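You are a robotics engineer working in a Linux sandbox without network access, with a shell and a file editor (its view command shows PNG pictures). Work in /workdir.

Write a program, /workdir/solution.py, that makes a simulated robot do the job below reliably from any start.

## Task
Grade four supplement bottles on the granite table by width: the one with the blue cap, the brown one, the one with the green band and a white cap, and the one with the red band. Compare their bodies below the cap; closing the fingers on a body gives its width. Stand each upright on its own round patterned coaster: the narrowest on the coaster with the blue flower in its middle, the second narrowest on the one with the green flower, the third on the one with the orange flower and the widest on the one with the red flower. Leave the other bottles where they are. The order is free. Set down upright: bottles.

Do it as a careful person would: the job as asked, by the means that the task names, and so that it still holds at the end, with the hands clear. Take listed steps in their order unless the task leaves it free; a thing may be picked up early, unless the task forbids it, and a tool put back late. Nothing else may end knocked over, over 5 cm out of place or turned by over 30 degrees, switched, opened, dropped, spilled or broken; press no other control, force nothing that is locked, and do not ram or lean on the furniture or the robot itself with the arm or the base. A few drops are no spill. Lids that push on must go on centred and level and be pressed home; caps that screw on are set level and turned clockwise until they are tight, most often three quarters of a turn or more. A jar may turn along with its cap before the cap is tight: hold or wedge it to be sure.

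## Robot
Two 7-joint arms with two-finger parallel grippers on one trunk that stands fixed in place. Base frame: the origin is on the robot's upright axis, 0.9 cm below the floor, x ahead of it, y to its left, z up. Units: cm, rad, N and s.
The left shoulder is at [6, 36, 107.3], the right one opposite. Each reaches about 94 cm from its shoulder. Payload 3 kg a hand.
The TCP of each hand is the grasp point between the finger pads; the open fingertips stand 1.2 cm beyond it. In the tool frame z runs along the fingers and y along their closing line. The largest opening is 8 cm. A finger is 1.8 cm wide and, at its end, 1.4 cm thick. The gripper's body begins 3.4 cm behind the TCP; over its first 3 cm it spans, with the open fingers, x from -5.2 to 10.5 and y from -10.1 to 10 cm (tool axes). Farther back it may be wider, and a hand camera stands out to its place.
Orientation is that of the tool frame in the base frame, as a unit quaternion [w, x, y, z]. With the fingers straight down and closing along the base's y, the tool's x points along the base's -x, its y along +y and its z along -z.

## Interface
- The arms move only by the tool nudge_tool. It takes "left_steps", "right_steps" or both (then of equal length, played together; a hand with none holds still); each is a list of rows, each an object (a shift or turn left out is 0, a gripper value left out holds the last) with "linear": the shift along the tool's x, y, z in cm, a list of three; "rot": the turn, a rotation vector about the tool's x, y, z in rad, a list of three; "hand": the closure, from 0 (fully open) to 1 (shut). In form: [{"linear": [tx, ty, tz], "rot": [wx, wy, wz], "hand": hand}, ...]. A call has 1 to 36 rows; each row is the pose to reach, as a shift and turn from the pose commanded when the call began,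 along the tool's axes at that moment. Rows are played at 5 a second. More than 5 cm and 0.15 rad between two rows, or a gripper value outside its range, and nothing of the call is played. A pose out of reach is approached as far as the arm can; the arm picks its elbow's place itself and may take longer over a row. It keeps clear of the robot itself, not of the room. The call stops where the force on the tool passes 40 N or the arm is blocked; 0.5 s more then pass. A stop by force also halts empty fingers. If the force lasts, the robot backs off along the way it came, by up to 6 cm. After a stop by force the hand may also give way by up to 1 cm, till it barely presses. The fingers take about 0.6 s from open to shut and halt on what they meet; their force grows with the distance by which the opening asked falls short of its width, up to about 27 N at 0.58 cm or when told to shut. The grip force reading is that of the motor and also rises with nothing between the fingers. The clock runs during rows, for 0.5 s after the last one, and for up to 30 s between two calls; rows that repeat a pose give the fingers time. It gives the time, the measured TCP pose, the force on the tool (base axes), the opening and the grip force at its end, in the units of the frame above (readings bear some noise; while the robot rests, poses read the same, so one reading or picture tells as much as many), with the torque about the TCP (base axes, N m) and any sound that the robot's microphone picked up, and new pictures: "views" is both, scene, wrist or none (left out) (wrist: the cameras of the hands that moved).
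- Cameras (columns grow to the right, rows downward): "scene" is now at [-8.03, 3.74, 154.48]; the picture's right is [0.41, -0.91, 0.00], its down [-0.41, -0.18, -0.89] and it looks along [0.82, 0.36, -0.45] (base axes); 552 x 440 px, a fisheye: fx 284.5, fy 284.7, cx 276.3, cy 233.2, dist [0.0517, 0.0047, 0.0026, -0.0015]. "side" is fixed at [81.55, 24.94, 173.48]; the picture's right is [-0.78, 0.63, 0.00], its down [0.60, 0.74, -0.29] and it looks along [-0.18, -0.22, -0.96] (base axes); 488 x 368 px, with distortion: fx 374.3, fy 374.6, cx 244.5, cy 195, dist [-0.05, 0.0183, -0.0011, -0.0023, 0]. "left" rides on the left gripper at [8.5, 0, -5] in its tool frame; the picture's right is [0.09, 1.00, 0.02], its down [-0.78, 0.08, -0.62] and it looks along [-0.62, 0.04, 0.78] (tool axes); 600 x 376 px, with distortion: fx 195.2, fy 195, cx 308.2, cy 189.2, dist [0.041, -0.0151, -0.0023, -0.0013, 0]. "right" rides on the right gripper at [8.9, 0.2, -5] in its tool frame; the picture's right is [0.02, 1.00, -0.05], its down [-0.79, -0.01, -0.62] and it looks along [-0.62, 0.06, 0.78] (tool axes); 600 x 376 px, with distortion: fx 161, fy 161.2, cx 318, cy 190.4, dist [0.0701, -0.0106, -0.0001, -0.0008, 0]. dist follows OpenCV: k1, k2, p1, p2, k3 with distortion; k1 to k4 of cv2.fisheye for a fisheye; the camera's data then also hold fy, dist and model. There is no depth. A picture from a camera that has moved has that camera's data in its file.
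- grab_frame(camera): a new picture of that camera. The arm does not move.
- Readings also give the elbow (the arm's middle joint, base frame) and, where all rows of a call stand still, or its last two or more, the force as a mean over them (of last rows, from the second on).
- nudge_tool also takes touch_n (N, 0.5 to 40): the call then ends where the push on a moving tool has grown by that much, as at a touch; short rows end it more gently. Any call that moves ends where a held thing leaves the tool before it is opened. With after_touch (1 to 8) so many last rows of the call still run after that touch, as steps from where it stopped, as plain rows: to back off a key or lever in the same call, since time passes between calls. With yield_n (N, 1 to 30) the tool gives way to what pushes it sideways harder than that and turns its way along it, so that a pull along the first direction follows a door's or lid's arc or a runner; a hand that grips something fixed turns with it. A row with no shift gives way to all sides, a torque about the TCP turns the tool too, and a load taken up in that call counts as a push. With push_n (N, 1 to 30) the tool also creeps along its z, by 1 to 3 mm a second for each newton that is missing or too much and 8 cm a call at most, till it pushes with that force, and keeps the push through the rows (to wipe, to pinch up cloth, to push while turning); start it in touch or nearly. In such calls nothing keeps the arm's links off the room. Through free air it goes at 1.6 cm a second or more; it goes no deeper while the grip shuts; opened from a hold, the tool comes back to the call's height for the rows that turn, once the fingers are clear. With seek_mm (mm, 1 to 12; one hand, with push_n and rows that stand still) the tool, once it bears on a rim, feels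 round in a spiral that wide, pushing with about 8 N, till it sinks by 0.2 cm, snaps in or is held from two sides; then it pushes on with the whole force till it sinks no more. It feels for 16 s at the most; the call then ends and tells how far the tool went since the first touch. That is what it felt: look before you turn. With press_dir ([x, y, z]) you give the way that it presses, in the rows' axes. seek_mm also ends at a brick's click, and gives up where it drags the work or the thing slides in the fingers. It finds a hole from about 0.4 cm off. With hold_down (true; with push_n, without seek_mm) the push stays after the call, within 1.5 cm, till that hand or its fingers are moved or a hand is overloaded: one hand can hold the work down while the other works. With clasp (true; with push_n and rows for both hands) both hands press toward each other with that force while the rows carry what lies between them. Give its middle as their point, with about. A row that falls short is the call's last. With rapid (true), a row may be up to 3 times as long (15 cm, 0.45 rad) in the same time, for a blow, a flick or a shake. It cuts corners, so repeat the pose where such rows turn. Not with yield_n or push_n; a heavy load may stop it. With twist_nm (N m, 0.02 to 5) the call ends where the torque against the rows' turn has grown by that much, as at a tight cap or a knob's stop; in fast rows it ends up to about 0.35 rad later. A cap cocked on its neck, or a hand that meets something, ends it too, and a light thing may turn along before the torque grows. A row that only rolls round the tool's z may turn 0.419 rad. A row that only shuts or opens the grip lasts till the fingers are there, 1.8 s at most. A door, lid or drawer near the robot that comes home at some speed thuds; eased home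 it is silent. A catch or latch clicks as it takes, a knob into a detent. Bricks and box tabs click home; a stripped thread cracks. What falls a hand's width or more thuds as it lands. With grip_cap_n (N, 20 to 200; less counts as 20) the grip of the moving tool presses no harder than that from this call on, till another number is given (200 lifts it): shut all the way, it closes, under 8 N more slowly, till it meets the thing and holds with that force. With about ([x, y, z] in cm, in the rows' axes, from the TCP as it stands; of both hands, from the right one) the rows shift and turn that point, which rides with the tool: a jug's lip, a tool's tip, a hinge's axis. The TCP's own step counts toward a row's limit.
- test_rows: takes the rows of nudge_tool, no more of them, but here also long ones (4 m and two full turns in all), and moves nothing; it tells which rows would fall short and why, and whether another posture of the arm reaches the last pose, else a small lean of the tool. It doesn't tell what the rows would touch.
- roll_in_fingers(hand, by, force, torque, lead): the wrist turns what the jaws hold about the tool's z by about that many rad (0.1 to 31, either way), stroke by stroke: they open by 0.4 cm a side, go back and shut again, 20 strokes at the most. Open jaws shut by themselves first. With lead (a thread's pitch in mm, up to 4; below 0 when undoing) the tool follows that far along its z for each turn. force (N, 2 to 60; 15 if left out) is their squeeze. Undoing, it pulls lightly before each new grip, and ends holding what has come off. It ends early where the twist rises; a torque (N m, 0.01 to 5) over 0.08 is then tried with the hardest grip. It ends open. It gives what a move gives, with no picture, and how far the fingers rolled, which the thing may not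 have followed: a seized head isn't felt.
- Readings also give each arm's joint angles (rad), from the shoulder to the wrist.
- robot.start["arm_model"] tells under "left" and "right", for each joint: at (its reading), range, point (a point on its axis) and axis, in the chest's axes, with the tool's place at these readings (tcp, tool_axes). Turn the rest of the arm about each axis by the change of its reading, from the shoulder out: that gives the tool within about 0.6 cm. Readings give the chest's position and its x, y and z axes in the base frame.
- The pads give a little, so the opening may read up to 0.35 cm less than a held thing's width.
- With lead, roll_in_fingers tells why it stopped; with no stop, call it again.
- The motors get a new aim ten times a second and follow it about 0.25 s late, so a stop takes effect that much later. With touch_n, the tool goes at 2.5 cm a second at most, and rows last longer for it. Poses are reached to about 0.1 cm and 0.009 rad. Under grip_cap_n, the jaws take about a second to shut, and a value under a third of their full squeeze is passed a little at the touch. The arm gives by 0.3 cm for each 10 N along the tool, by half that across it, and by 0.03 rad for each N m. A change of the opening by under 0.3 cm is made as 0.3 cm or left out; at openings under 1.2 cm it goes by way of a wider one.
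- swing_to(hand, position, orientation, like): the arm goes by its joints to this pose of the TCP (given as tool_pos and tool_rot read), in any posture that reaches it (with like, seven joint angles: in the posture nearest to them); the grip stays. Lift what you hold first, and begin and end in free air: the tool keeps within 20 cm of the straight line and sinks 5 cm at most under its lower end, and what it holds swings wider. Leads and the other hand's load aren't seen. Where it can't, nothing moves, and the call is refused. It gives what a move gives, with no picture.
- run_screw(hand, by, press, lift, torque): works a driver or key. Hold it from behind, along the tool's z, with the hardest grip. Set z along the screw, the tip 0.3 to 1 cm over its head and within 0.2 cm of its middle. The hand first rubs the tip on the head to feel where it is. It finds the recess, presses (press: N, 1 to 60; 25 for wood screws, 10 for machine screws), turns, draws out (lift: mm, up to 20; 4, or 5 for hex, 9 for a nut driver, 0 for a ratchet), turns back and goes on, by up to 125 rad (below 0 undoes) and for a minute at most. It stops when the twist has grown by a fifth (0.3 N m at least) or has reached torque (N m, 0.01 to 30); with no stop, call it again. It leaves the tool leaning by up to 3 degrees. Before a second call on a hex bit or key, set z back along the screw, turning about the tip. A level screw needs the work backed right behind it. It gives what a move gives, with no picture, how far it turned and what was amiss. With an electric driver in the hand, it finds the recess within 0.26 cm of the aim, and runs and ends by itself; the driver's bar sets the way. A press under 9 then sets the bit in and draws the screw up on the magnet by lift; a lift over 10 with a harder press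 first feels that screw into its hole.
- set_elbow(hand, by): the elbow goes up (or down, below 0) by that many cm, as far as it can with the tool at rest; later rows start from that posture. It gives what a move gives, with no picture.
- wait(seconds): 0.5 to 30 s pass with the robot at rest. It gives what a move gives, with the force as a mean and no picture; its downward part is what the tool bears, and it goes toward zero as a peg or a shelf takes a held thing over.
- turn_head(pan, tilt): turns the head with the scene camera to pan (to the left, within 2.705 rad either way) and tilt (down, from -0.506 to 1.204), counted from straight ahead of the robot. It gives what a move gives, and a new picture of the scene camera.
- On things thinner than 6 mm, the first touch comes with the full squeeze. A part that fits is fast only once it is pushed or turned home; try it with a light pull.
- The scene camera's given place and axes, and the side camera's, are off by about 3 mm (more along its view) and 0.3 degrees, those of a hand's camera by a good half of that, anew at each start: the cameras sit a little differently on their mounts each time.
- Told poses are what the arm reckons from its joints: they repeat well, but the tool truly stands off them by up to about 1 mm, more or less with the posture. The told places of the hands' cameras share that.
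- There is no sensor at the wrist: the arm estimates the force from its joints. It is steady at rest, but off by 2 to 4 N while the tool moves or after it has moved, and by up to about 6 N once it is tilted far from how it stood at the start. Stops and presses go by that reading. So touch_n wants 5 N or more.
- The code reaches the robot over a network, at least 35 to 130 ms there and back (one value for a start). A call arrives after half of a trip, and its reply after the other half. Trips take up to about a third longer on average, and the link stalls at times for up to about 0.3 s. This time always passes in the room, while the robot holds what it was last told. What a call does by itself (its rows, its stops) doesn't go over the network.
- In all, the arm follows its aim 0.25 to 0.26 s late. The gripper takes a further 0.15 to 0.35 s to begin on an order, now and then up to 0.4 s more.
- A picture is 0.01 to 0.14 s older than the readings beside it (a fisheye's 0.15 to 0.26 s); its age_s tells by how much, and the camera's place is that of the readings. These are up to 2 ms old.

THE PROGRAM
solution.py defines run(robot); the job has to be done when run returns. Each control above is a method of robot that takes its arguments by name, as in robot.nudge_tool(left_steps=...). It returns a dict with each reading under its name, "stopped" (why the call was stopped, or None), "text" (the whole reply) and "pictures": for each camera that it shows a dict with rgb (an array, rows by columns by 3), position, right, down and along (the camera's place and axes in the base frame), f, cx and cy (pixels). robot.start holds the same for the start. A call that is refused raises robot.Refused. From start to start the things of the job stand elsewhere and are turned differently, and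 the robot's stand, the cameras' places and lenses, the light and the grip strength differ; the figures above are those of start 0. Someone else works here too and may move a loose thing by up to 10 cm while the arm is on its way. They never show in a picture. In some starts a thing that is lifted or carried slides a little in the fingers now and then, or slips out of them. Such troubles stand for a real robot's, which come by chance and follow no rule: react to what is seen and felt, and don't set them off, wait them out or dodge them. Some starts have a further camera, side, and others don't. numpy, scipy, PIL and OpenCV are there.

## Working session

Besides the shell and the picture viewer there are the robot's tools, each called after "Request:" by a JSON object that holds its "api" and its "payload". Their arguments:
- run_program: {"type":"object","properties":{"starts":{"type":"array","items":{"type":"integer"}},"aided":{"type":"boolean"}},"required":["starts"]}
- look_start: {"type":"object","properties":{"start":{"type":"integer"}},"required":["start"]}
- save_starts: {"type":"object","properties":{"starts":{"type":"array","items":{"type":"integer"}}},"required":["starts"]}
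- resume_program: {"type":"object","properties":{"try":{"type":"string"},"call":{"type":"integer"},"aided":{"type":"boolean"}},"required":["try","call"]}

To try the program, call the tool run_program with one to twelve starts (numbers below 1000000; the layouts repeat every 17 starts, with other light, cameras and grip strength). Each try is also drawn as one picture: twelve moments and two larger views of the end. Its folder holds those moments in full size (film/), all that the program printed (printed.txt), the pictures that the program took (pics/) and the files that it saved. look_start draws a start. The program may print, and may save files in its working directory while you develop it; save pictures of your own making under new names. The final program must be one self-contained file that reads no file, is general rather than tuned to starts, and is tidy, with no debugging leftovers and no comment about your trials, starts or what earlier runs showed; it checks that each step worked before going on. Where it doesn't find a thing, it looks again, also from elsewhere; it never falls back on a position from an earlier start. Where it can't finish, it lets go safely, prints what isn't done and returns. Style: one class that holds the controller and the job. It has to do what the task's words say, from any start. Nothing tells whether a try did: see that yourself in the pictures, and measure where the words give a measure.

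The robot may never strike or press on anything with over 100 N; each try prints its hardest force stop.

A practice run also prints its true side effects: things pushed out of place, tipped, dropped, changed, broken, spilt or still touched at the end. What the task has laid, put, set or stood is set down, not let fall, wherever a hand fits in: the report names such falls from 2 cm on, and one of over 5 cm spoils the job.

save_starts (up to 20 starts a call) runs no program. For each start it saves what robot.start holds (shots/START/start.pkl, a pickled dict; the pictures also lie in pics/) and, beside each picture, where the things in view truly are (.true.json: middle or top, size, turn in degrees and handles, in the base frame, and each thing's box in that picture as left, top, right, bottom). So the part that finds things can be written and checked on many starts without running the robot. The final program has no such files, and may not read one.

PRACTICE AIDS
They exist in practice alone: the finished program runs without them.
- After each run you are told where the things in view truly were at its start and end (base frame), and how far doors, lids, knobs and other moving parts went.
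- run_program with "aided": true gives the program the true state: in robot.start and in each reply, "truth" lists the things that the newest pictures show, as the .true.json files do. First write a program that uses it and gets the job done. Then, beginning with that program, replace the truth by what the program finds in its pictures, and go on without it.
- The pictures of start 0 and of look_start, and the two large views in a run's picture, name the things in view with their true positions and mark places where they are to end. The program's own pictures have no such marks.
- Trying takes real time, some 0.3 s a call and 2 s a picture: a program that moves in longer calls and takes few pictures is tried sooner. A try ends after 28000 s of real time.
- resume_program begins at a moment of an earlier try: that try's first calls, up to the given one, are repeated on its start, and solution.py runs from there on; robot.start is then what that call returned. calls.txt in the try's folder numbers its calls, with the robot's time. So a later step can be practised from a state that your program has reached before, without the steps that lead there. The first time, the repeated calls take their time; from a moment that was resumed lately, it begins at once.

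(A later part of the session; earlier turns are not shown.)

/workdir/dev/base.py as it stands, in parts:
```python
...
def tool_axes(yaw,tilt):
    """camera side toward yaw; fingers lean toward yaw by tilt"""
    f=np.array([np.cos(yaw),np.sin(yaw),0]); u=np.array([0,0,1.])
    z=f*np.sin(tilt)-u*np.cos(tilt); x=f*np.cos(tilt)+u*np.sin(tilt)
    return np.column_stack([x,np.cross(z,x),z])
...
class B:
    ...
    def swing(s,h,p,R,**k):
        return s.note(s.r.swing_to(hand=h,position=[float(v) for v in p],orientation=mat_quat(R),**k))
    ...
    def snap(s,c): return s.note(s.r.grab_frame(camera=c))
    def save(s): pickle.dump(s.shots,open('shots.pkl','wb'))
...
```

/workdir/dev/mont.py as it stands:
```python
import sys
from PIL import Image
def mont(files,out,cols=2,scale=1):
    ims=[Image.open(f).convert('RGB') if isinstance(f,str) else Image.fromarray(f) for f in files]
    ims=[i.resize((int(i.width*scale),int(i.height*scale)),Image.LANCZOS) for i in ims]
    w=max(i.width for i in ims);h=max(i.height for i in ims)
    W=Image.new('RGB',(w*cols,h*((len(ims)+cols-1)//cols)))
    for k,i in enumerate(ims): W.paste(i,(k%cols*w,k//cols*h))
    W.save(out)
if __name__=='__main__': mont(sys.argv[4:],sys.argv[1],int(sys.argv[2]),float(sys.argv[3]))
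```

```bash
cd /workdir; cat > dev/vis0.py <<'E'
import pickle, numpy as np, cv2, sys, time
from scipy.spatial.transform import Rotation as Rot
from mont import mont
def quat_mat(q): return Rot.from_quat([q[1],q[2],q[3],q[0]]).as_matrix()
def project(v,P):
    d=np.asarray(P,np.float32)-np.float32(v['position'])
    x,y,z=(d@np.float32(v[k]) for k in ('right','down','along'))
    ok=z>1; z=np.maximum(z,1); a,b=x/z,y/z; r2=a*a+b*b
    k1,k2,p1,p2,k3=[float(k) for k in v['dist']]
    ok&=(1+3*k1*r2+5*k2*r2*r2+7*k3*r2**3>.3)&(r2<6)
    g=1+r2*(k1+r2*(k2+r2*k3))
    u=v['f']*(a*g+2*p1*a*b+p2*(r2+2*a*a))+v['cx']; w=v['fy']*(b*g+p1*(r2+2*b*b)+2*p2*a*b)+v['cy']
    return np.where(ok,u,-99).astype(np.float32),np.where(ok,w,-99).astype(np.float32)
def load(run,s): return pickle.load(open(f'/workdir/runs/{run:03d}_start{s}/shots.pkl','rb'))
if __name__=='__main__':
    sh=load(3,int(sys.argv[1])); print([x['cam'] for x in sh])
    mont([x['rgb'] for x in sh[4:16]],'/workdir/m0.png',3,.9)
E
cd dev; python3 vis0.py 3; python3 - <<'E'
from vis0 import *
# tool-frame directions covered by the hand: compare several views
ims=[]
for s in range(9):
    sh=load(3,s)
    for c in ('left','right'):
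        v=[x for x in sh[4:16] if x['cam']==c][2]
        R=quat_mat(v['state'][c+'_tool_rot']); p=np.array(v['state'][c+'_tool_pos'])
        print(s,c,np.round(R.T@(v['position']-p),2),np.round(R.T@v['along'],2),v['f'],v['cx'],v['cy'],v['dist'],v['model'],v['age_s'])
E
```

```text
['scene', 'right', 'left', 'side', 'right', 'left', 'right', 'left', 'right', 'left', 'right', 'left', 'right', 'left', 'right', 'left', 'scene', 'left', 'left', 'left', 'right']
0 left [ 8.6   0.01 -5.13] [-0.62  0.04  0.78] 195.2 308.2 189.2 [ 0.041  -0.0151 -0.0023 -0.0013  0.    ] radial 0.027
0 right [ 8.74  0.29 -5.01] [-0.62  0.06  0.78] 161.0 318.0 190.4 [ 0.0701 -0.0106 -0.0001 -0.0008  0.    ] radial 0.03
1 left [ 8.72 -0.08 -5.44] [-0.63 -0.    0.78] 163.8 284.5 183.9 [ 0.0628 -0.0076  0.0021  0.0013  0.    ] radial 0.042
1 right [ 9.    0.12 -5.42] [-0.63  0.03  0.78] 171.3 298.1 190.8 [ 0.1    -0.0226  0.0001 -0.0011  0.    ] radial 0.033
2 left [ 8.38 -0.53 -5.14] [-0.55  0.06  0.83] 210.0 289.9 192.5 [ 0.0878 -0.0305 -0.0011 -0.      0.    ] radial 0.046
2 right [ 8.58 -0.42 -4.96] [-0.62  0.05  0.79] 148.9 288.0 193.7 [ 0.0414 -0.0047 -0.0002 -0.0007  0.    ] radial 0.035
3 left [ 8.84  0.03 -5.01] [-0.5  -0.    0.86] 158.5 308.6 181.3 [ 0.0591 -0.0093 -0.      0.0016  0.    ] radial 0.08
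3 right [ 8.73  0.58 -5.06] [-0.57 -0.05  0.82] 155.9 293.6 187.4 [ 0.0938 -0.0119  0.0023 -0.0003  0.    ] radial 0.104
4 left [ 9.18  0.33 -5.21] [-0.52  0.07  0.85] 168.0 308.9 193.1 [ 0.0576 -0.0102 -0.0006  0.0013  0.    ] radial 0.035
4 right [ 8.42  0.19 -5.5 ] [-0.57  0.03  0.82] 194.5 297.3 186.3 [ 0.1    -0.03    0.0012 -0.0007  0.    ] radial 0.049
5 left [ 8.97  0.45 -5.14] [-0.52  0.02  0.85] 229.7 298.9 191.7 [ 0.049  -0.0268  0.0019 -0.0003  0.    ] radial 0.025
5 right [ 8.63  0.59 -5.23] [-0.5  -0.07  0.86] 176.4 299.6 190.7 [ 0.0656 -0.0121 -0.0009  0.0012  0.    ] radial 0.045
6 left [ 8.81 -0.1  -5.21] [-0.62 -0.05  0.78] 201.8 305.2 191.7 [ 0.0992 -0.0324 -0.0006 -0.001   0.    ] radial 0.046
6 right [ 8.57 -0.46 -5.44] [-0.61  0.01  0.79] 152.9 302.4 185.2 [ 0.0882 -0.0157 -0.0002  0.0014  0.    ] radial 0.034
7 left [ 8.88  0.28 -5.14] [-0.61 -0.06  0.79] 175.2 308.1 178.6 [ 0.0453 -0.004   0.0001  0.0013  0.    ] radial 0.043
7 right [ 8.87  0.52 -4.93] [-0.55  0.06  0.83] 151.7 301.3 179.5 [ 0.073  -0.0123 -0.0005  0.0014  0.    ] radial 0.023
8 left [ 8.56 -0.49 -5.58] [-0.55 -0.01  0.83] 204.8 309.4 180.3 [ 0.0946 -0.0299  0.0001  0.0009  0.    ] radial 0.038
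8 right [ 8.62 -0.3  -4.97] [-0.51  0.04  0.86] 220.8 313.3 193.6 [ 0.0983 -0.0365  0.0003  0.0002  0.    ] radial 0.019
```

View /workdir/m0.png

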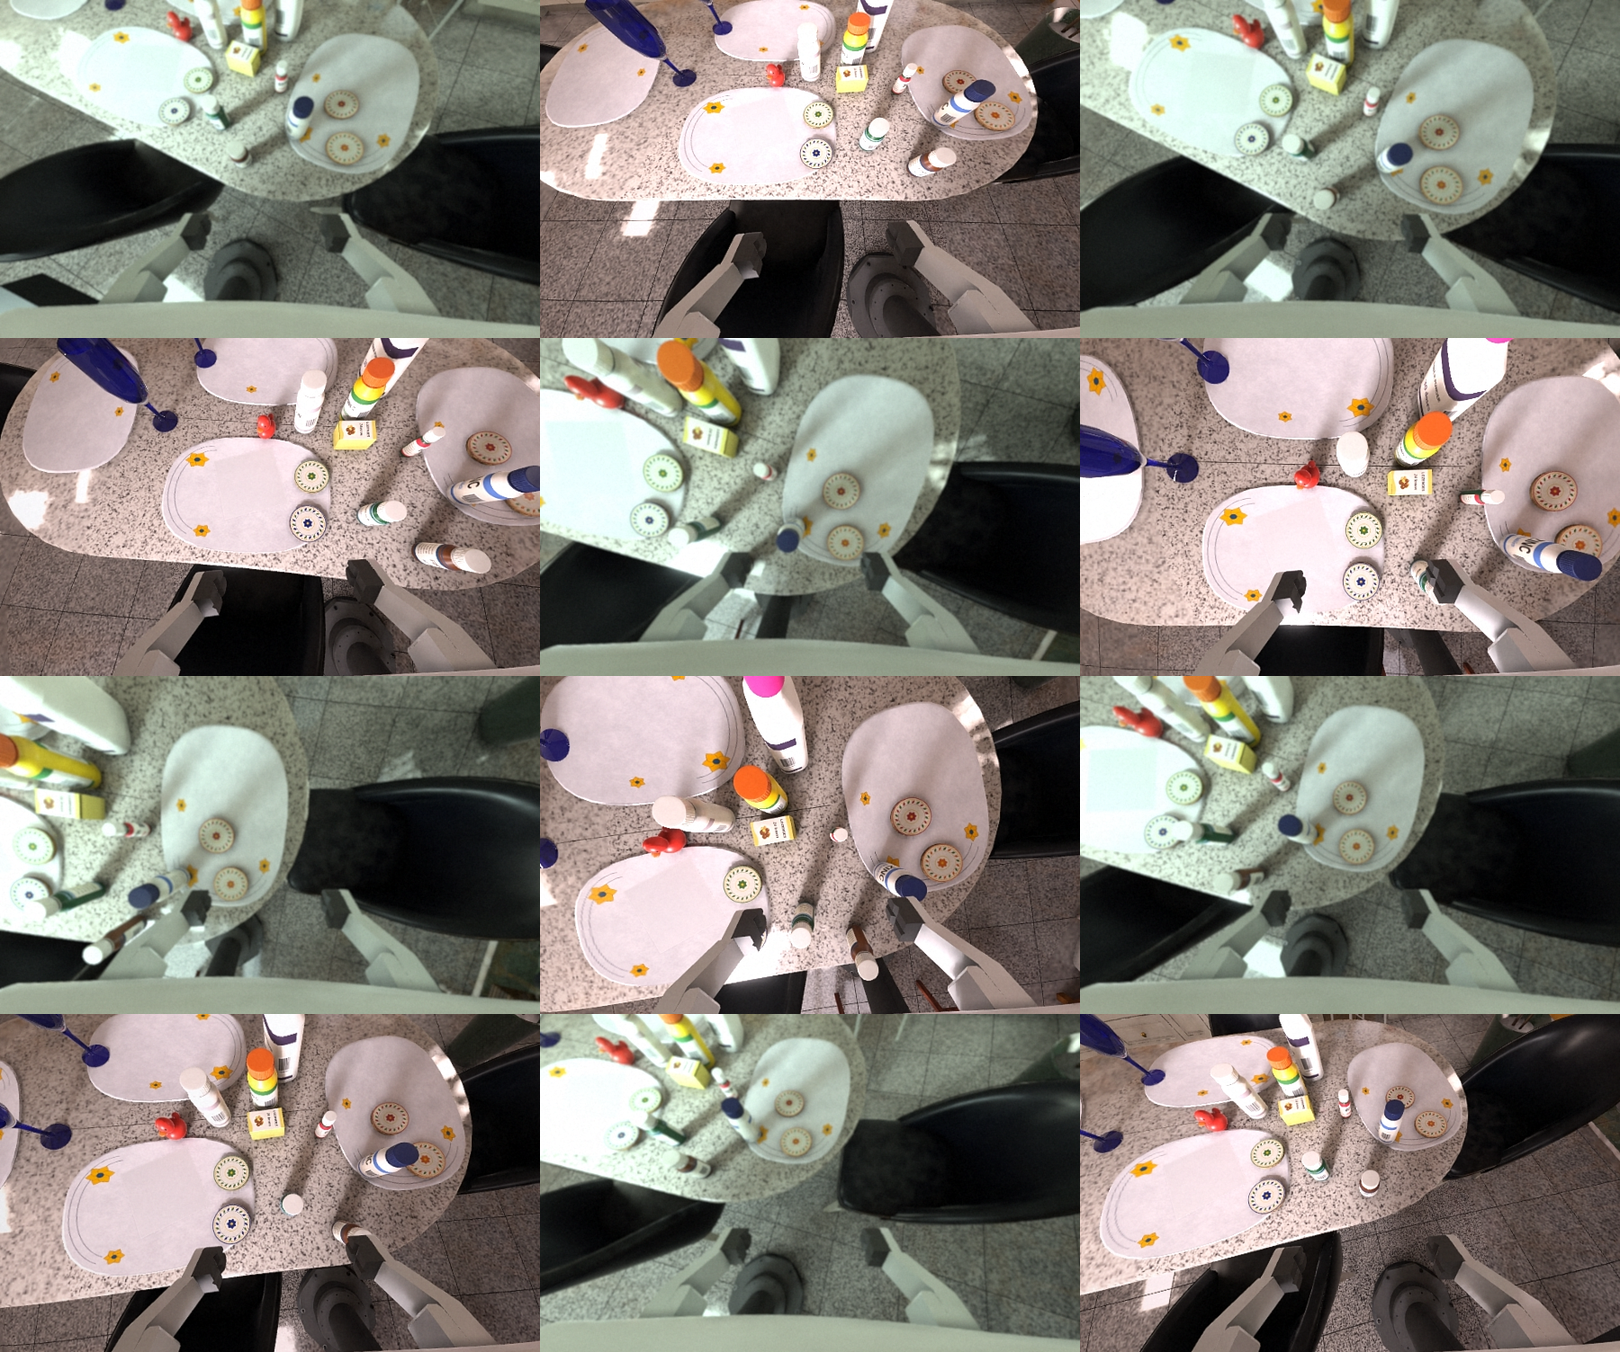

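```bash
cd /workdir/dev; cat > vis1.py <<'E'
from vis0 import *
import itertools
def handmask(v,gap=8):
    c=v['cam']; R=quat_mat(v['state'][c+'_tool_rot']); p=np.array(v['state'][c+'_tool_pos'])
    m=np.ones(v['rgb'].shape[:2],np.uint8)
    g=gap/2
    hulls=[]
    for s in (-1,1):
        hulls.append([(x,s*y,z) for x in(-1.1,1.1) for y,z in ((g-.2,1.4),(g+1.5,1.4),(g-.2,-1.2),(g+2.8,-2.6),(g+2.8,-4),(g+.3,-4))])
    for y in np.arange(-10.5,10,1.5):
        hulls.append([(x,yy,z) for x in(-2,2.6) for yy in (y,y+1.5) for z in(-3.3,-6.5)])
    for h in hulls:
        u,w=project(v,p+np.array(h)@R.T); k=u!=-99
        if k.sum()>2: cv2.fillConvexPoly(m,cv2.convexHull(np.int32(np.c_[u[k],w[k]])),0)
    return cv2.erode(m,np.ones((5,5)),borderValue=0)
def grid(x0,x1,y0,y1,res,z):
    X,Y=np.meshgrid(np.arange(x0,x1,res,dtype=np.float32),np.arange(y0,y1,res,dtype=np.float32),indexing='ij')
    return np.dstack([X,Y,np.full_like(X,z)])
def sample(v,P,key='img'):
    u,w=project(v,P)
    return cv2.remap(v[key],u,w,cv2.INTER_LINEAR),cv2.remap(v['mask'],u,w,cv2.INTER_NEAREST)>0
def prep(v):
    v['mask']=handmask(v); v['img']=v['rgb'].astype(np.float32)
    im,ok=sample(v,grid(62,100,-20,45,.5,76.3))
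    px=im[ok]; px=px[px.max(1)<250]
    ch=np.median(px/(px.mean(1,keepdims=True)+1),0)
    v['img']=np.minimum(v['img']/ch,255/ch.max())/np.median(im[ok].mean(1))
    v['grey']=v['img'].mean(2)
    return v
def truth(sh):
    d={}
    for x in sh[:17]:
        for t in x['truth'] or []: d[(t['name'],tuple(t['centre']))]=t
    return list(d.values())
def table(vs):
    zs=np.arange(73,80,.2); sc=[]
    for z in zs:
        P=grid(60,100,-5,30,.25,z); S=0;Q=0;N=0
        for v in vs:
            g,ok=sample(v,P,'grey'); ok=cv2.erode(ok.astype(np.uint8),np.ones((7,7)))
            g=cv2.GaussianBlur(g,(0,0),.8)-cv2.GaussianBlur(g,(0,0),3)
            g=g/np.sqrt(cv2.GaussianBlur(g*g,(0,0),4)+.02**2)*ok
            S=S+g;Q=Q+g*g;N=N+ok.astype(np.float32)
        sc.append((S*S-Q).sum()/(N*N-N).sum())
    i=np.argmax(sc); a,b,c=sc[i-1:i+2]
    return zs[i]+.2*.5*(a-c)/(a-2*b+c),b,min(sc)
if __name__=='__main__':
    ims=[]
    for s in range(9):
        sh=load(3,s); vs=[prep(v) for v in sh[4:16]]
        t0=time.time()
        print(s,table(vs),[t['foot_top_z'][0] for t in truth(sh) if t['name'][:3]=='bio'],time.time()-t0)
        v=vs[4+s%2]; ims.append(np.uint8(np.clip(v['img']*150*(.5+.5*v['mask'][...,None]),0,255)))
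    mont(ims,'/workdir/m0.png',3,.8)
E
python3 vis1.py
```

```text
0 (np.float64(76.5314655065537), np.float32(0.2930896), np.float32(-0.015825031)) [76.9] 0.3303196430206299
1 (np.float64(76.2804028809071), np.float32(0.2986886), np.float32(-0.013110335)) [76.4] 0.3305089473724365
2 (np.float64(77.01253849267965), np.float32(0.30176526), np.float32(-0.007260312)) [76.8] 0.3338336944580078
3 (np.float64(75.45008294805888), np.float32(0.3572745), np.float32(-0.0042630504)) [75.3] 0.3256266117095947
4 (np.float64(76.23671616688375), np.float32(0.29755923), np.float32(-0.0095179975)) [76.3] 0.3256399631500244
5 (np.float64(76.58462799564009), np.float32(0.33355683), np.float32(-0.012923988)) [76.4] 0.3136463165283203
6 (np.float64(76.48603239804511), np.float32(0.36837178), np.float32(-0.005538078)) [76.3] 0.32888317108154297
7 (np.float64(75.8838130563498), np.float32(0.41211283), np.float32(-0.017221093)) [76.0] 0.3146393299102783
8 (np.float64(75.29690331667665), np.float32(0.31032974), np.float32(-0.015686179)) [75.5] 0.3277862071990967
```

View /workdir/m0.png

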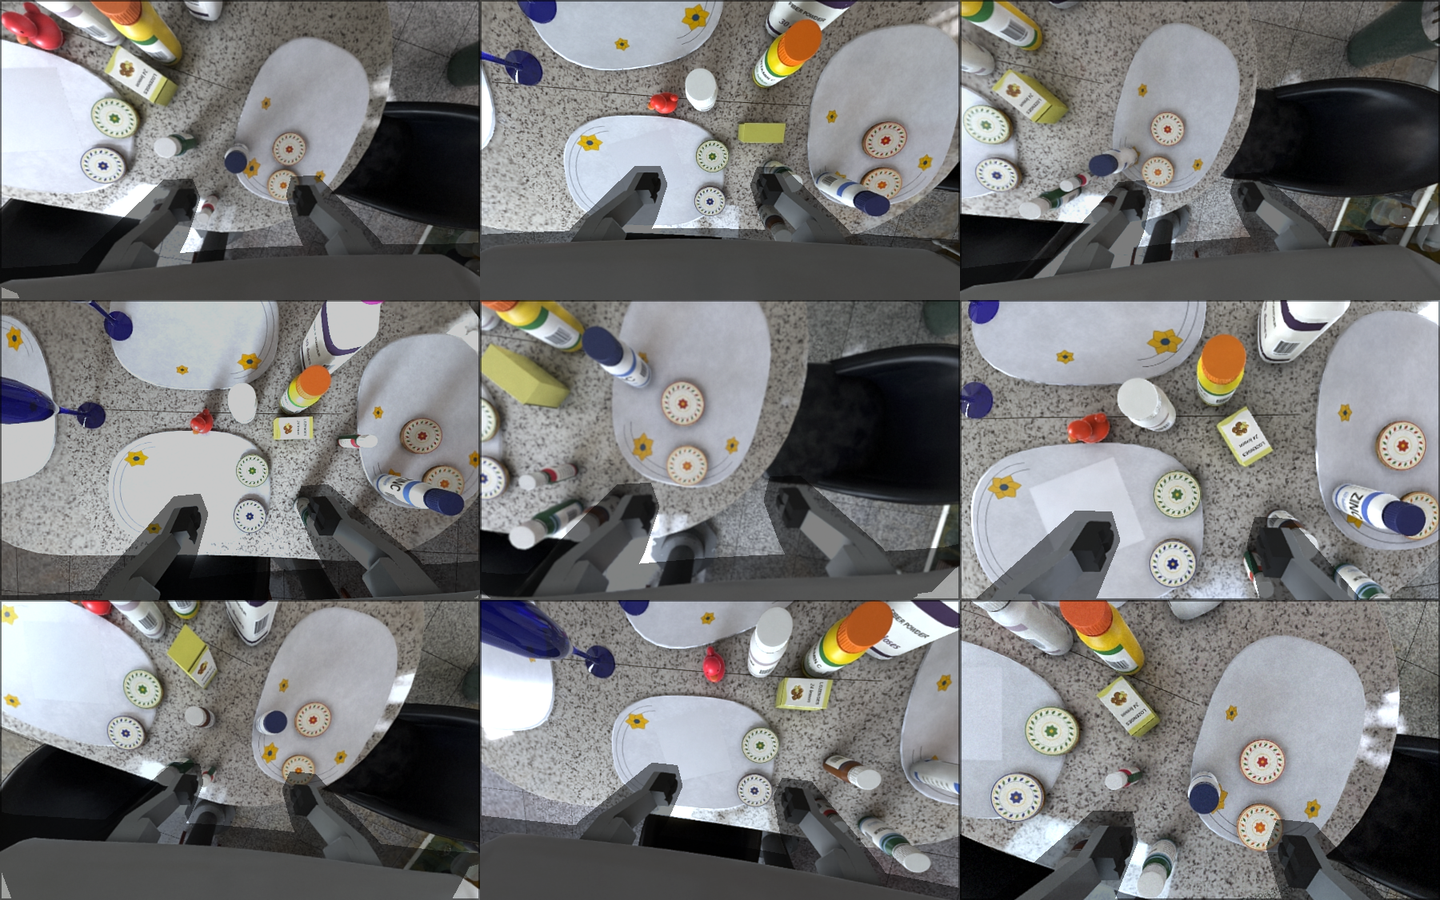

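```bash
cd /workdir/dev; cat > vis2.py <<'E'
from vis1 import *
def speckle(v,P):
    g,ok=sample(v,P,'grey'); ok=cv2.erode(ok.astype(np.uint8),np.ones((7,7)))
    g=cv2.GaussianBlur(g,(0,0),1.)-cv2.GaussianBlur(g,(0,0),4)
    return g/np.sqrt(cv2.GaussianBlur(g*g,(0,0),5)+.02**2)*ok,ok
def apply(v,x):
    c=v['cam']; R=quat_mat(v['state'][c+'_tool_rot'])
    v['position']=v['position']+R@x[:3]; Q=Rot.from_rotvec(R@x[3:]).as_matrix()
    for k in('right','down','along'): v[k]=Q@v[k]
def calib(vs,z,sp=.04,sr=.0007,verbose=False):
    res=.2; tot=np.zeros(12)
    for it in range(3):
        P=grid(55,115,-30,55,res,z)
        S=[speckle(v,P) for v in vs]
        n=13+6*len(vs); AA=[];bb=[]
        for i in range(16,P.shape[0]-16,12):
            for j in range(16,P.shape[1]-16,12):
                see=[k for k,(g,ok) in enumerate(S) if ok[i-15:i+16,j-15:j+16].all()]
                if len(see)<4: continue
                ref=min(see,key=lambda k:np.linalg.norm(vs[k]['position']-P[i,j]))
                T=S[ref][0][i-10:i+11,j-10:j+11]; A=[];b=[]
                if T.std()<.7: continue
                for k in see:
                    m=cv2.matchTemplate(S[k][0][i-15:i+16,j-15:j+16],T,cv2.TM_CCOEFF_NORMED)
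                    a,c=np.unravel_index(m.argmax(),m.shape)
                    if m[a,c]<.7 or not(0<a<10 and 0<c<10): continue
                    f=lambda l,m,r:.5*(l-r)/(l-2*m+r)
                    b.append(res*np.array([a-5+f(*m[a-1:a+2,c]),c-5+f(*m[a,c-1:c+2])]))
                    v=vs[k]; R=quat_mat(v['state'][v['cam']+'_tool_rot']); d=P[i,j]-v['position']
                    M=np.c_[np.eye(2),-d[:2]/d[2]]; J=np.c_[M@R,M@np.cross(R.T,d).T]
                    r=np.zeros((2,n)); o=6*(v['cam']=='right'); r[:,o:o+6]=J; r[:,12]=-M[:,2]; r[:,13+6*k:19+6*k]=J; A.append(r)
                if len(A)<4: continue
                A=np.array(A);b=np.array(b); AA.append((A-A.mean(0)).reshape(-1,n)); bb.append(-(b-b.mean(0)).ravel())
        prior=1/np.r_[[.2]*3+[.003]*3,[.2]*3+[.003]*3,5,([sp]*3+[sr]*3)*len(vs)]**2
        x=np.zeros(n); x0=np.r_[-tot,np.zeros(n-12)]
        for s in (.3,.1,.05,.03,.03,.03):
            w=[1/(1+np.mean((A@x-b)**2)/s**2)**2/.05**2 for A,b in zip(AA,bb)]
            H=sum(k*A.T@A for k,A in zip(w,AA))+np.diag(prior)
            x=np.linalg.solve(H,sum(k*A.T@b for k,A,b in zip(w,AA,bb))+prior*x0)
        z+=x[12]; tot+=x[:12]
        for v in vs: apply(v,x[6:12] if v['cam']=='right' else x[:6])
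        if verbose and it==2: print(len(AA),'res',np.round(np.median([np.sqrt(np.mean((A@x-b)**2)) for A,b in zip(AA,bb)]),3),'sd',np.sqrt(np.linalg.inv(H)[12,12]).round(3),np.round(tot*([1]*3+[57.3]*3+[1]*3+[57.3]*3),2),'perview',x[13:].reshape(-1,6).std(0).round(4))
    return z
if __name__=='__main__':
    np.set_printoptions(suppress=True,linewidth=200)
    for s in range(9):
        sh=load(3,s); vs=[prep(v) for v in sh[1:3]+sh[4:16]]
        t0=time.time(); z=table(vs[2:])[0]; zt=[t['foot_top_z'][0] for t in truth(sh) if t['name'][:3]=='bio'][0]
        z2=calib(vs,z,verbose=True)
        print(s,round(z-zt,2),round(z2-zt,2),round(time.time()-t0,1))
E
python3 vis2.py
```

```text
385 res 0.036 sd 0.074 [-0.1   0.06 -0.03 -0.09 -0.03 -0.08  0.29 -0.11 -0.15  0.02 -0.07 -0.  ] perview [0.0264 0.0197 0.0215 0.0005 0.0005 0.0004]
0 -0.37 -0.17 3.4
393 res 0.052 sd 0.075 [-0.1   0.08 -0.15 -0.12  0.14  0.02  0.29  0.03 -0.01  0.04 -0.11 -0.01] perview [0.0142 0.0133 0.0096 0.0002 0.0003 0.0003]
1 -0.12 0.05 3.4
368 res 0.042 sd 0.074 [-0.11 -0.19  0.01 -0.03 -0.01  0.12 -0.02  0.05  0.07  0.04 -0.14  0.21] perview [0.0201 0.0191 0.0189 0.0004 0.0006 0.0002]
2 0.21 -0.02 3.7
406 res 0.057 sd 0.074 [-0.18 -0.1   0.34 -0.13  0.01 -0.17  0.09  0.19 -0.1   0.19 -0.21  0.01] perview [0.0274 0.0161 0.0274 0.0006 0.0006 0.0003]
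3 0.15 0.02 3.9
382 res 0.052 sd 0.075 [ 0.06 -0.05 -0.04 -0.08  0.05 -0.06  0.   -0.16 -0.03  0.12 -0.03  0.18] perview [0.0123 0.0211 0.0237 0.0003 0.0002 0.0002]
4 -0.06 0.05 3.8
361 res 0.04 sd 0.074 [-0.02 -0.02 -0.11  0.16 -0.07  0.01 -0.11 -0.1   0.16  0.06 -0.08 -0.05] perview [0.0162 0.0211 0.0284 0.0005 0.0004 0.0004]
5 0.18 0.02 3.8
358 res 0.035 sd 0.074 [ 0.1  -0.08 -0.    0.11 -0.08  0.04  0.17  0.02  0.05  0.02  0.01 -0.07] perview [0.0261 0.0286 0.0193 0.0006 0.0005 0.0004]
6 0.19 0.13 3.3
395 res 0.035 sd 0.074 [-0.02 -0.04 -0.02 -0.2  -0.08 -0.03  0.06  0.02  0.09  0.06  0.01  0.01] perview [0.0077 0.0156 0.0162 0.0003 0.0005 0.0003]
7 -0.12 -0.04 3.8
398 res 0.03 sd 0.074 [-0.06  0.14  0.12 -0.09  0.09 -0.2   0.18  0.01 -0.14 -0.05  0.13  0.19] perview [0.017  0.0195 0.0261 0.0005 0.0004 0.0004]
8 -0.2 0.06 3.3
```

```bash
cd /workdir/dev; mkdir -p cache; cat > vis3.py <<'E'
from vis2 import *
import os
def get(run,s):
    f=f'cache/{run}_{s}.pkl'
    if not os.path.exists(f):
        sh=load(run,s); vs=[prep(v) for v in sh[1:3]+sh[4:16]]
        z=calib(vs,table(vs[2:])[0]); pickle.dump((vs,z,truth(sh)),open(f,'wb'))
    return pickle.load(open(f,'rb'))
def med(a,ok,q=.5):
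    a=np.where(ok if a.ndim==ok.ndim else ok[...,None],a,np.inf); a=np.sort(a,0); n=ok.sum(0)
    k=np.maximum(n-1,0)*q; 
    ex=lambda k:np.take_along_axis(a,(k[None] if a.ndim==ok.ndim else k[None,...,None]).astype(int),0)[0]
    return np.nan_to_num((ex(np.floor(k))+ex(np.ceil(k)))/2,posinf=0)
def slab(vs,P,key='img'):
    S=[sample(v,P,key) for v in vs]
    return np.array([s[0] for s in S]),np.array([s[1] for s in S])
if __name__=='__main__':
    ims=[]
    for s in (3,2,6):
        vs,z,T=get(3,s)
        for h in (1.1,8,9.45,11.6):
            ims.append(np.uint8(np.clip(150*med(*slab(vs,grid(52,118,-32,56,.2,z+h))),0,255))[::-1,::-1])
    mont(ims,'/workdir/m0.png',4,1)
E
python3 vis3.py
```

```text
(no output)
```

View /workdir/m0.png

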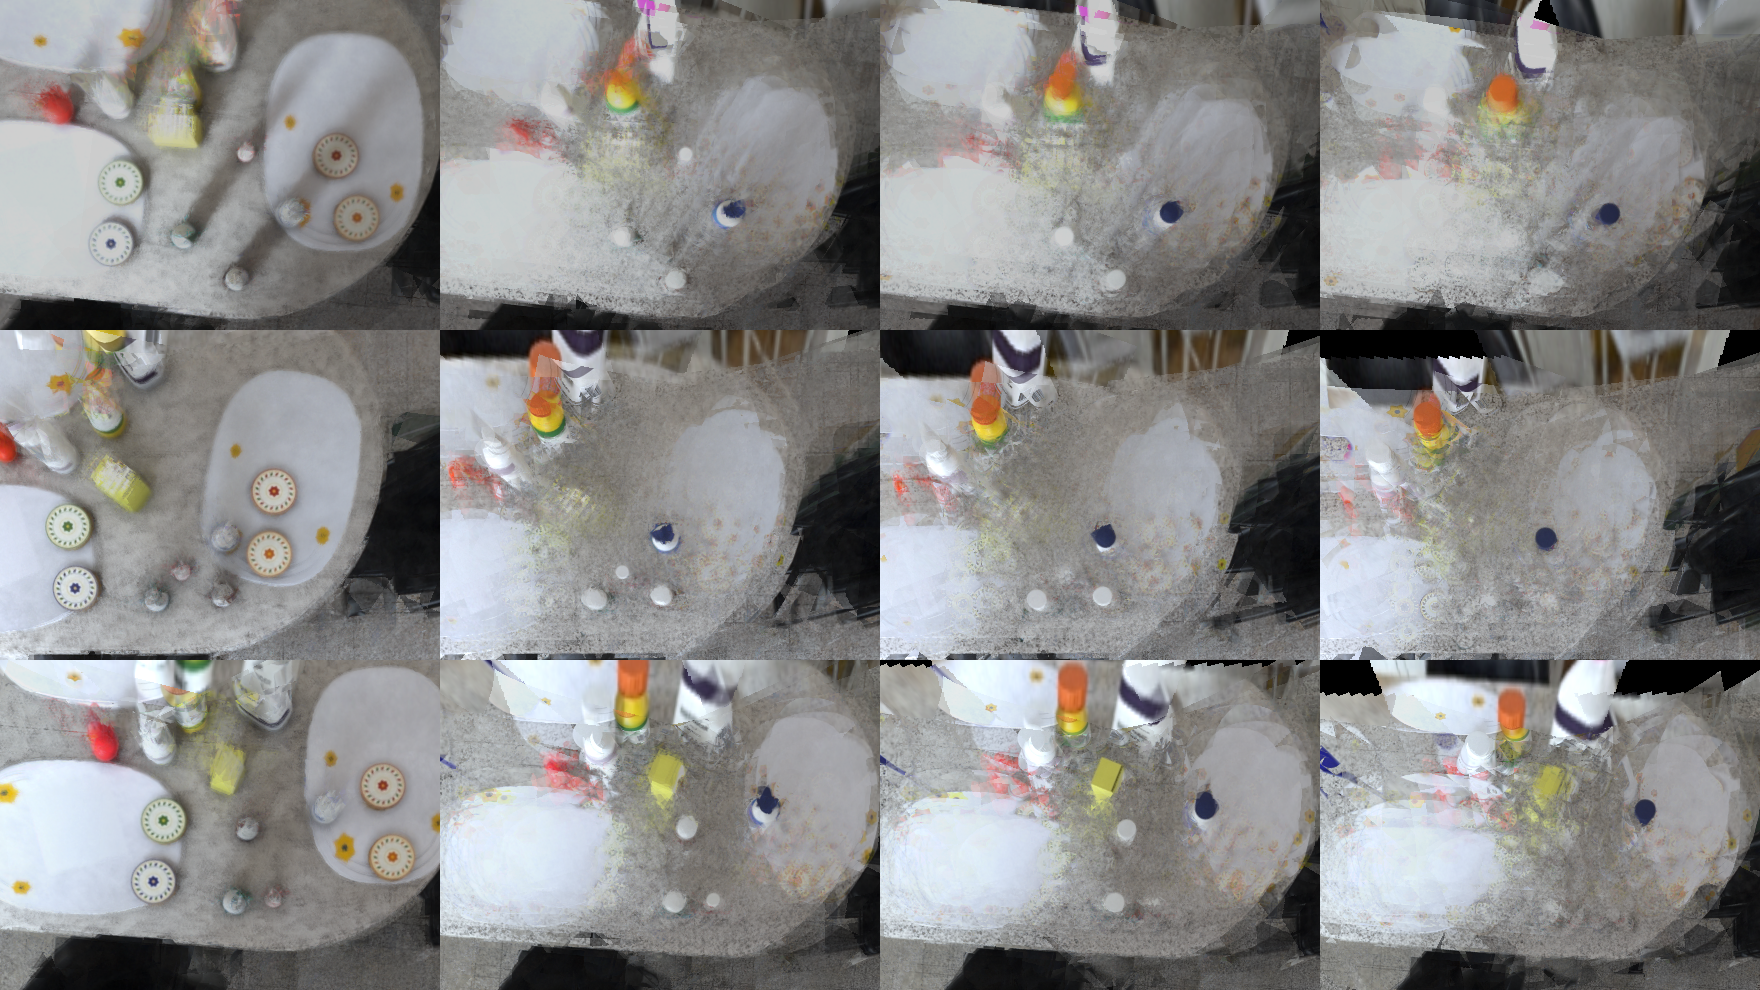

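```bash
cd /workdir; cat dev/base.py > solution.py; cat >> solution.py <<'E'
def run(robot):
    b=B(robot)
    # right camera looks horizontally toward +y
    r=b.swing('right',[62,-12,101],tool_axes(1.5,2.1))
    for yaw in (0,.8,1.57,3.14):
        r=b.swing('left',[66,22,105],tool_axes(yaw,0)); b.snap('right'); print(yaw,r['left_joint angles'])
    r=b.swing('left',[80,22,105],tool_axes(-.18,.75),like=[0,.5,0,1.5,0,.4,-3.1]); b.snap('right'); b.snap('side');print(r['left_joint angles'])
    print(robot.test_rows(left_steps=[dict(linear=[0,0,5]),dict(linear=[0,0,25])]))
    b.save()
E
```

```text
(no output)
```

Request:
{"api": "run_program", "payload": {"starts": [1], "aided": true}}

```text
start 1: the program crashed; ended at 0 s after 1 calls; force stops 0; side effects: none; picture: runs/004_start1/film.png
truly, at the start (base frame, cm): biotin bottle middle [62.8, 6.6, 80.4], turned 171.0 degrees; tile coaster middle [66.9, 31.9, 77.1], turned -140.0 degrees; fish oil bottle middle [63.8, 16.0, 81.2], turned 175.0 degrees; tile coaster middle [80.1, 31.0, 77.1], turned 107.0 degrees; magnesium bottle middle [76.2, 14.7, 81.1], turned 166.0 degrees; tile coaster middle [71.9, -12.4, 77.1], turned 163.0 degrees; zinc bottle middle [72.9, 1.1, 82.4], turned 39.0 degrees; tile coaster middle [83.5, -11.1, 77.1], turned 166.0 degrees; laminated placemat middle [86.9, -10.0, 76.6], turned 3.0 degrees; laminated placemat middle [75.4, 49.4, 76.6], turned -93.0 degrees; paper napkin middle [77.8, 48.6, 76.8], its own corners [[83.9, 59.0, 76.8], [67.5, 54.7, 76.8], [71.8, 38.2, 76.8], [88.2, 42.6, 76.8]], 100% lying open
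truly, at the end (base frame, cm): biotin bottle middle [62.8, 6.6, 80.4], turned 171.0 degrees; tile coaster middle [66.9, 31.9, 77.1], turned -140.0 degrees; fish oil bottle middle [63.8, 16.0, 81.2], turned 175.0 degrees; tile coaster middle [80.1, 31.0, 77.1], turned 107.0 degrees; magnesium bottle middle [76.2, 14.7, 81.1], turned 166.0 degrees; tile coaster middle [71.9, -12.4, 77.1], turned 163.0 degrees; zinc bottle middle [72.9, 1.1, 82.4], turned 39.0 degrees; tile coaster middle [83.5, -11.1, 77.1], turned 166.0 degrees; laminated placemat middle [86.9, -10.0, 76.6], turned 3.0 degrees; laminated placemat middle [75.4, 49.4, 76.6], turned -93.0 degrees; paper napkin middle [77.8, 48.6, 76.8], its own corners [[83.9, 59.0, 76.8], [67.5, 54.7, 76.8], [71.8, 38.2, 76.8], [88.2, 42.6, 76.8]], 100% lying open
Traceback (most recent call last):
  File "solution.py", line 50, in run
    r=b.swing('right',[62,-12,101],tool_axes(1.5,2.1))
  File "solution.py", line 30, in swing
    return s.note(s.r.swing_to(hand=h,position=[float(v) for v in p],orientation=mat_quat(R),**k))
                  ~~~~~~~~~~~~^^^^^^^^^^^^^^^^^^^^^^^^^^^^^^^^^^^^^^^^^^^^^^^^^^^^^^^^^^^^^^^^^^^
Refused: it found no way there; nothing moved
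```

```bash
cd /workdir; sed -i 's/\[62,-12,101\],tool_axes(1.5,2.1)/[64,-4,100],tool_axes(-1.6,-.8)/' solution.py
```

```text
(no output)
```

Request:
{"api": "run_program", "payload": {"starts": [1], "aided": true}}

```text
start 1: the program ran to its end; ended at 20 s after 13 calls; force stops 0; side effects: none; picture: runs/005_start1/film.png
truly, at the start (base frame, cm): biotin bottle middle [62.8, 6.6, 80.4], turned 171.0 degrees; tile coaster middle [66.9, 31.9, 77.1], turned -140.0 degrees; fish oil bottle middle [63.8, 16.0, 81.2], turned 175.0 degrees; tile coaster middle [80.1, 31.0, 77.1], turned 107.0 degrees; magnesium bottle middle [76.2, 14.7, 81.1], turned 166.0 degrees; tile coaster middle [71.9, -12.4, 77.1], turned 163.0 degrees; zinc bottle middle [72.9, 1.1, 82.4], turned 39.0 degrees; tile coaster middle [83.5, -11.1, 77.1], turned 166.0 degrees; laminated placemat middle [86.9, -10.0, 76.6], turned 3.0 degrees; laminated placemat middle [75.4, 49.4, 76.6], turned -93.0 degrees; paper napkin middle [77.8, 48.6, 76.8], its own corners [[83.9, 59.0, 76.8], [67.5, 54.7, 76.8], [71.8, 38.2, 76.8], [88.2, 42.6, 76.8]], 100% lying open
truly, at the end (base frame, cm): biotin bottle middle [62.8, 6.6, 80.4], turned 171.0 degrees; tile coaster middle [66.9, 31.9, 77.1], turned -140.0 degrees; fish oil bottle middle [63.8, 16.0, 81.2], turned 175.0 degrees; tile coaster middle [80.1, 31.0, 77.1], turned 107.0 degrees; magnesium bottle middle [76.2, 14.7, 81.1], turned 166.0 degrees; tile coaster middle [71.9, -12.4, 77.1], turned 163.0 degrees; zinc bottle middle [72.9, 1.1, 82.4], turned 39.0 degrees; tile coaster middle [83.5, -11.1, 77.1], turned 166.0 degrees; lozenge box middle [86.5, 19.3, 79.1], turned 178.0 degrees; calcium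 bottle middle [95.2, 33.0, 82.6], turned -173.0 degrees; vitamin c bottle middle [100.7, 17.6, 82.6], turned -145.0 degrees; laminated placemat middle [86.9, -10.0, 76.6], turned 3.0 degrees; toy duck middle [94.2, 42.2, 79.6], turned 111.0 degrees; fiber powder bottle middle [110.4, 13.1, 85.9], turned -115.0 degrees; paper napkin middle [77.8, 48.6, 76.8], its own corners [[83.9, 59.0, 76.8], [67.5, 54.7, 76.8], [71.8, 38.2, 76.8], [88.2, 42.6, 76.8]], 100% lying open; laminated placemat middle [75.4, 49.4, 76.6], turned -93.0 degrees
 hand would fall short': 'row 2 (row 2: the arm is stretched; short by 1.0 cm and 0.0 rad; no clear posture reaches the last pose from here)', 'truth': [{'name': 'biotin bottle', 'centre': [62.8, 6.6, 80.4], 'size': [3.2, 3.2, 8.0], 'yaw': 171.0, 'tilt': 0, 'foot_top_z': [76.4, 84.4]}, {'name': 'tile coaster', 'centre': [66.9, 31.9, 77.1], 'size': [9.2, 9.1, 0.7], 'yaw': -140.0, 'tilt': 0, 'foot_top_z': [76.8, 77.5]}, {'name': 'fish oil bottle', 'centre': [63.8, 16.0, 81.2], 'size': [4.6, 4.6, 9.5], 'yaw': 175.0, 'tilt': 0, 'foot_top_z': [76.4, 85.9]}, {'name': 'tile coaster', 'centre': [80.1, 31.0, 77.1], 'size': [9.2, 9.0, 0.7], 'yaw': 107.0, 'tilt': 0, 'foot_top_z': [76.8, 77.5]}, {'name': 'magnesium bottle', 'centre': [76.2, 14.7, 81.1], 'size': [4.8, 4.8, 9.4], 'yaw': 166.0, 'tilt': 0, 'foot_top_z': [76.4, 85.8]}, {'name': 'tile coaster', 'centre': [71.9, -12.4, 77.1], 'size': [9.2, 9.0, 0.7], 'yaw': 163.0, 'tilt': 0, 'foot_top_z': [76.8, 77.5]}, {'name': 'zinc bottle', 'centre': [72.9, 1.1, 82.4], 'size': [5.2, 5.2, 11.2], 'yaw': 39.0, 'tilt': 0, 'foot_top_z': [76.8, 88.0]}, {'name': 'tile coaster', 'centre': [83.5, -11.1, 77.1], 'size': [9.2, 9.1, 0.7], 'yaw': 166.0, 'tilt': 0, 'foot_top_z': [76.8, 77.5]}, {'name': 'lozenge box',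 'centre': [86.5, 19.3, 79.1], 'size': [5.5, 9.0, 4.4], 'yaw': 178.0, 'tilt': 90, 'foot_top_z': [76.4, 81.9]}, {'name': 'calcium bottle', 'centre': [95.2, 33.0, 82.6], 'size': [6.2, 6.2, 12.5], 'yaw': -173.0, 'tilt': 0, 'foot_top_z': [76.4, 88.9]}, {'name': 'vitamin c bottle', 'centre': [100.7, 17.6, 82.6], 'size': [6.6, 6.6, 12.5], 'yaw': -145.0, 'tilt': 0, 'foot_top_z': [76.4, 88.9]}, {'name': 'laminated placemat', 'centre': [86.9, -10.0, 76.6], 'size': [43.3, 32.2, 0.4], 'yaw': 3.0, 'tilt': 0, 'foot_top_z': [76.4, 76.8]}, {'name': 'toy duck', 'centre': [94.2, 42.2, 79.6], 'size': [6.0, 4.8, 6.5], 'yaw': 111.0, 'tilt': 0, 'foot_top_z': [76.4, 82.9]}, {'name': 'fiber powder bottle', 'centre': [110.4, 13.1, 85.9], 'size': [10.8, 7.6, 19.0], 'yaw': -115.0, 'tilt': 0, 'foot_top_z': [76.4, 95.4]}, {'name': 'paper napkin', 'centre': [77.8, 48.6, 76.8], 'corners': [[71.8, 38.2, 76.8], [88.2, 42.6, 76.8], [83.9, 59.0, 76.8], [67.5, 54.7, 76.8]], 'top_z': 76.8, 'own_corners': [[83.9, 59.0, 76.8], [67.5, 54.7, 76.8], [71.8, 38.2, 76.8], [88.2, 42.6, 76.8]], 'lies_open': 1.0}, {'name': 'laminated placemat', 'centre': [75.4, 49.4, 76.6], 'size': [43.3, 32.2, 0.4], 'yaw': -93.0, 'tilt': 0, 'foot_top_z': [76.4, 76.8]}], 'pictures': {}}
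```

```bash
cd /workdir/dev; head -c 700 ../runs/005_start1/printed.txt; python3 - <<'E'
from vis1 import *
sh=load(5,1); ims=[]
def box(im,v,lo,hi,col):
    R=quat_mat(v['state']['left_tool_rot']); p=np.array(v['state']['left_tool_pos'])
    C=np.array(list(itertools.product(*zip(lo,hi)))); u,w=project(v,p+C@R.T)
    for i in range(8):
        for j in range(i):
            if (C[i]!=C[j]).sum()==1: cv2.line(im,(int(u[i]*3+1),int(w[i]*3+1)),(int(u[j]*3+1),int(w[j]*3+1)),col,1)
for v in sh[4:]:
    im=cv2.resize(v['rgb'],None,fx=3,fy=3,interpolation=cv2.INTER_CUBIC)
    box(im,v,(-3.2,-10.1,-6.4),(3.2,10.1,-3.4),(255,0,0)); box(im,v,(6.7,-2.3,-8.5),(12,2.3,-3.4),(0,255,0))
    ims.append(im[:560,450:1350] if v['cam']=='right' else cv2.resize(im,None,fx=.5,fy=.5))
mont(ims,'/workdir/m0.png',2,.85)
E
```

```text
0 [-0.293, 0.262, 0.571, 1.829, -0.161, 1.1, -2.805]
0.8 [0.316, 0.222, -0.094, 1.836, 0.03, 1.084, -2.129]
1.57 [0.475, 0.23, -0.267, 1.831, 0.07, 1.091, -1.384]
3.14 [0.637, 0.244, -0.442, 1.833, 0.119, 1.091, 0.148]
[-0.051, 0.428, 0.223, 1.848, -0.4, 0.136, -2.827]
{'stopped': None, 'text': 'left hand would fall short: row 2 (row 2: the arm is stretched; short by 1.0 cm and 0.0 rad; no clear posture reaches the last pose from here)', 'left hand would fall short': 'row 2 (row 2: the arm is stretched; short by 1.0 cm and 0.0 rad; no clear posture reaches the last pose from here)', 'truth': [{'name': 'biotin bottle', 'centre': [62.8, 6.6, 80.4], 'size': [3.2, 3.2, 8.0], 'yaw': 171.0, 'tilt'
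```

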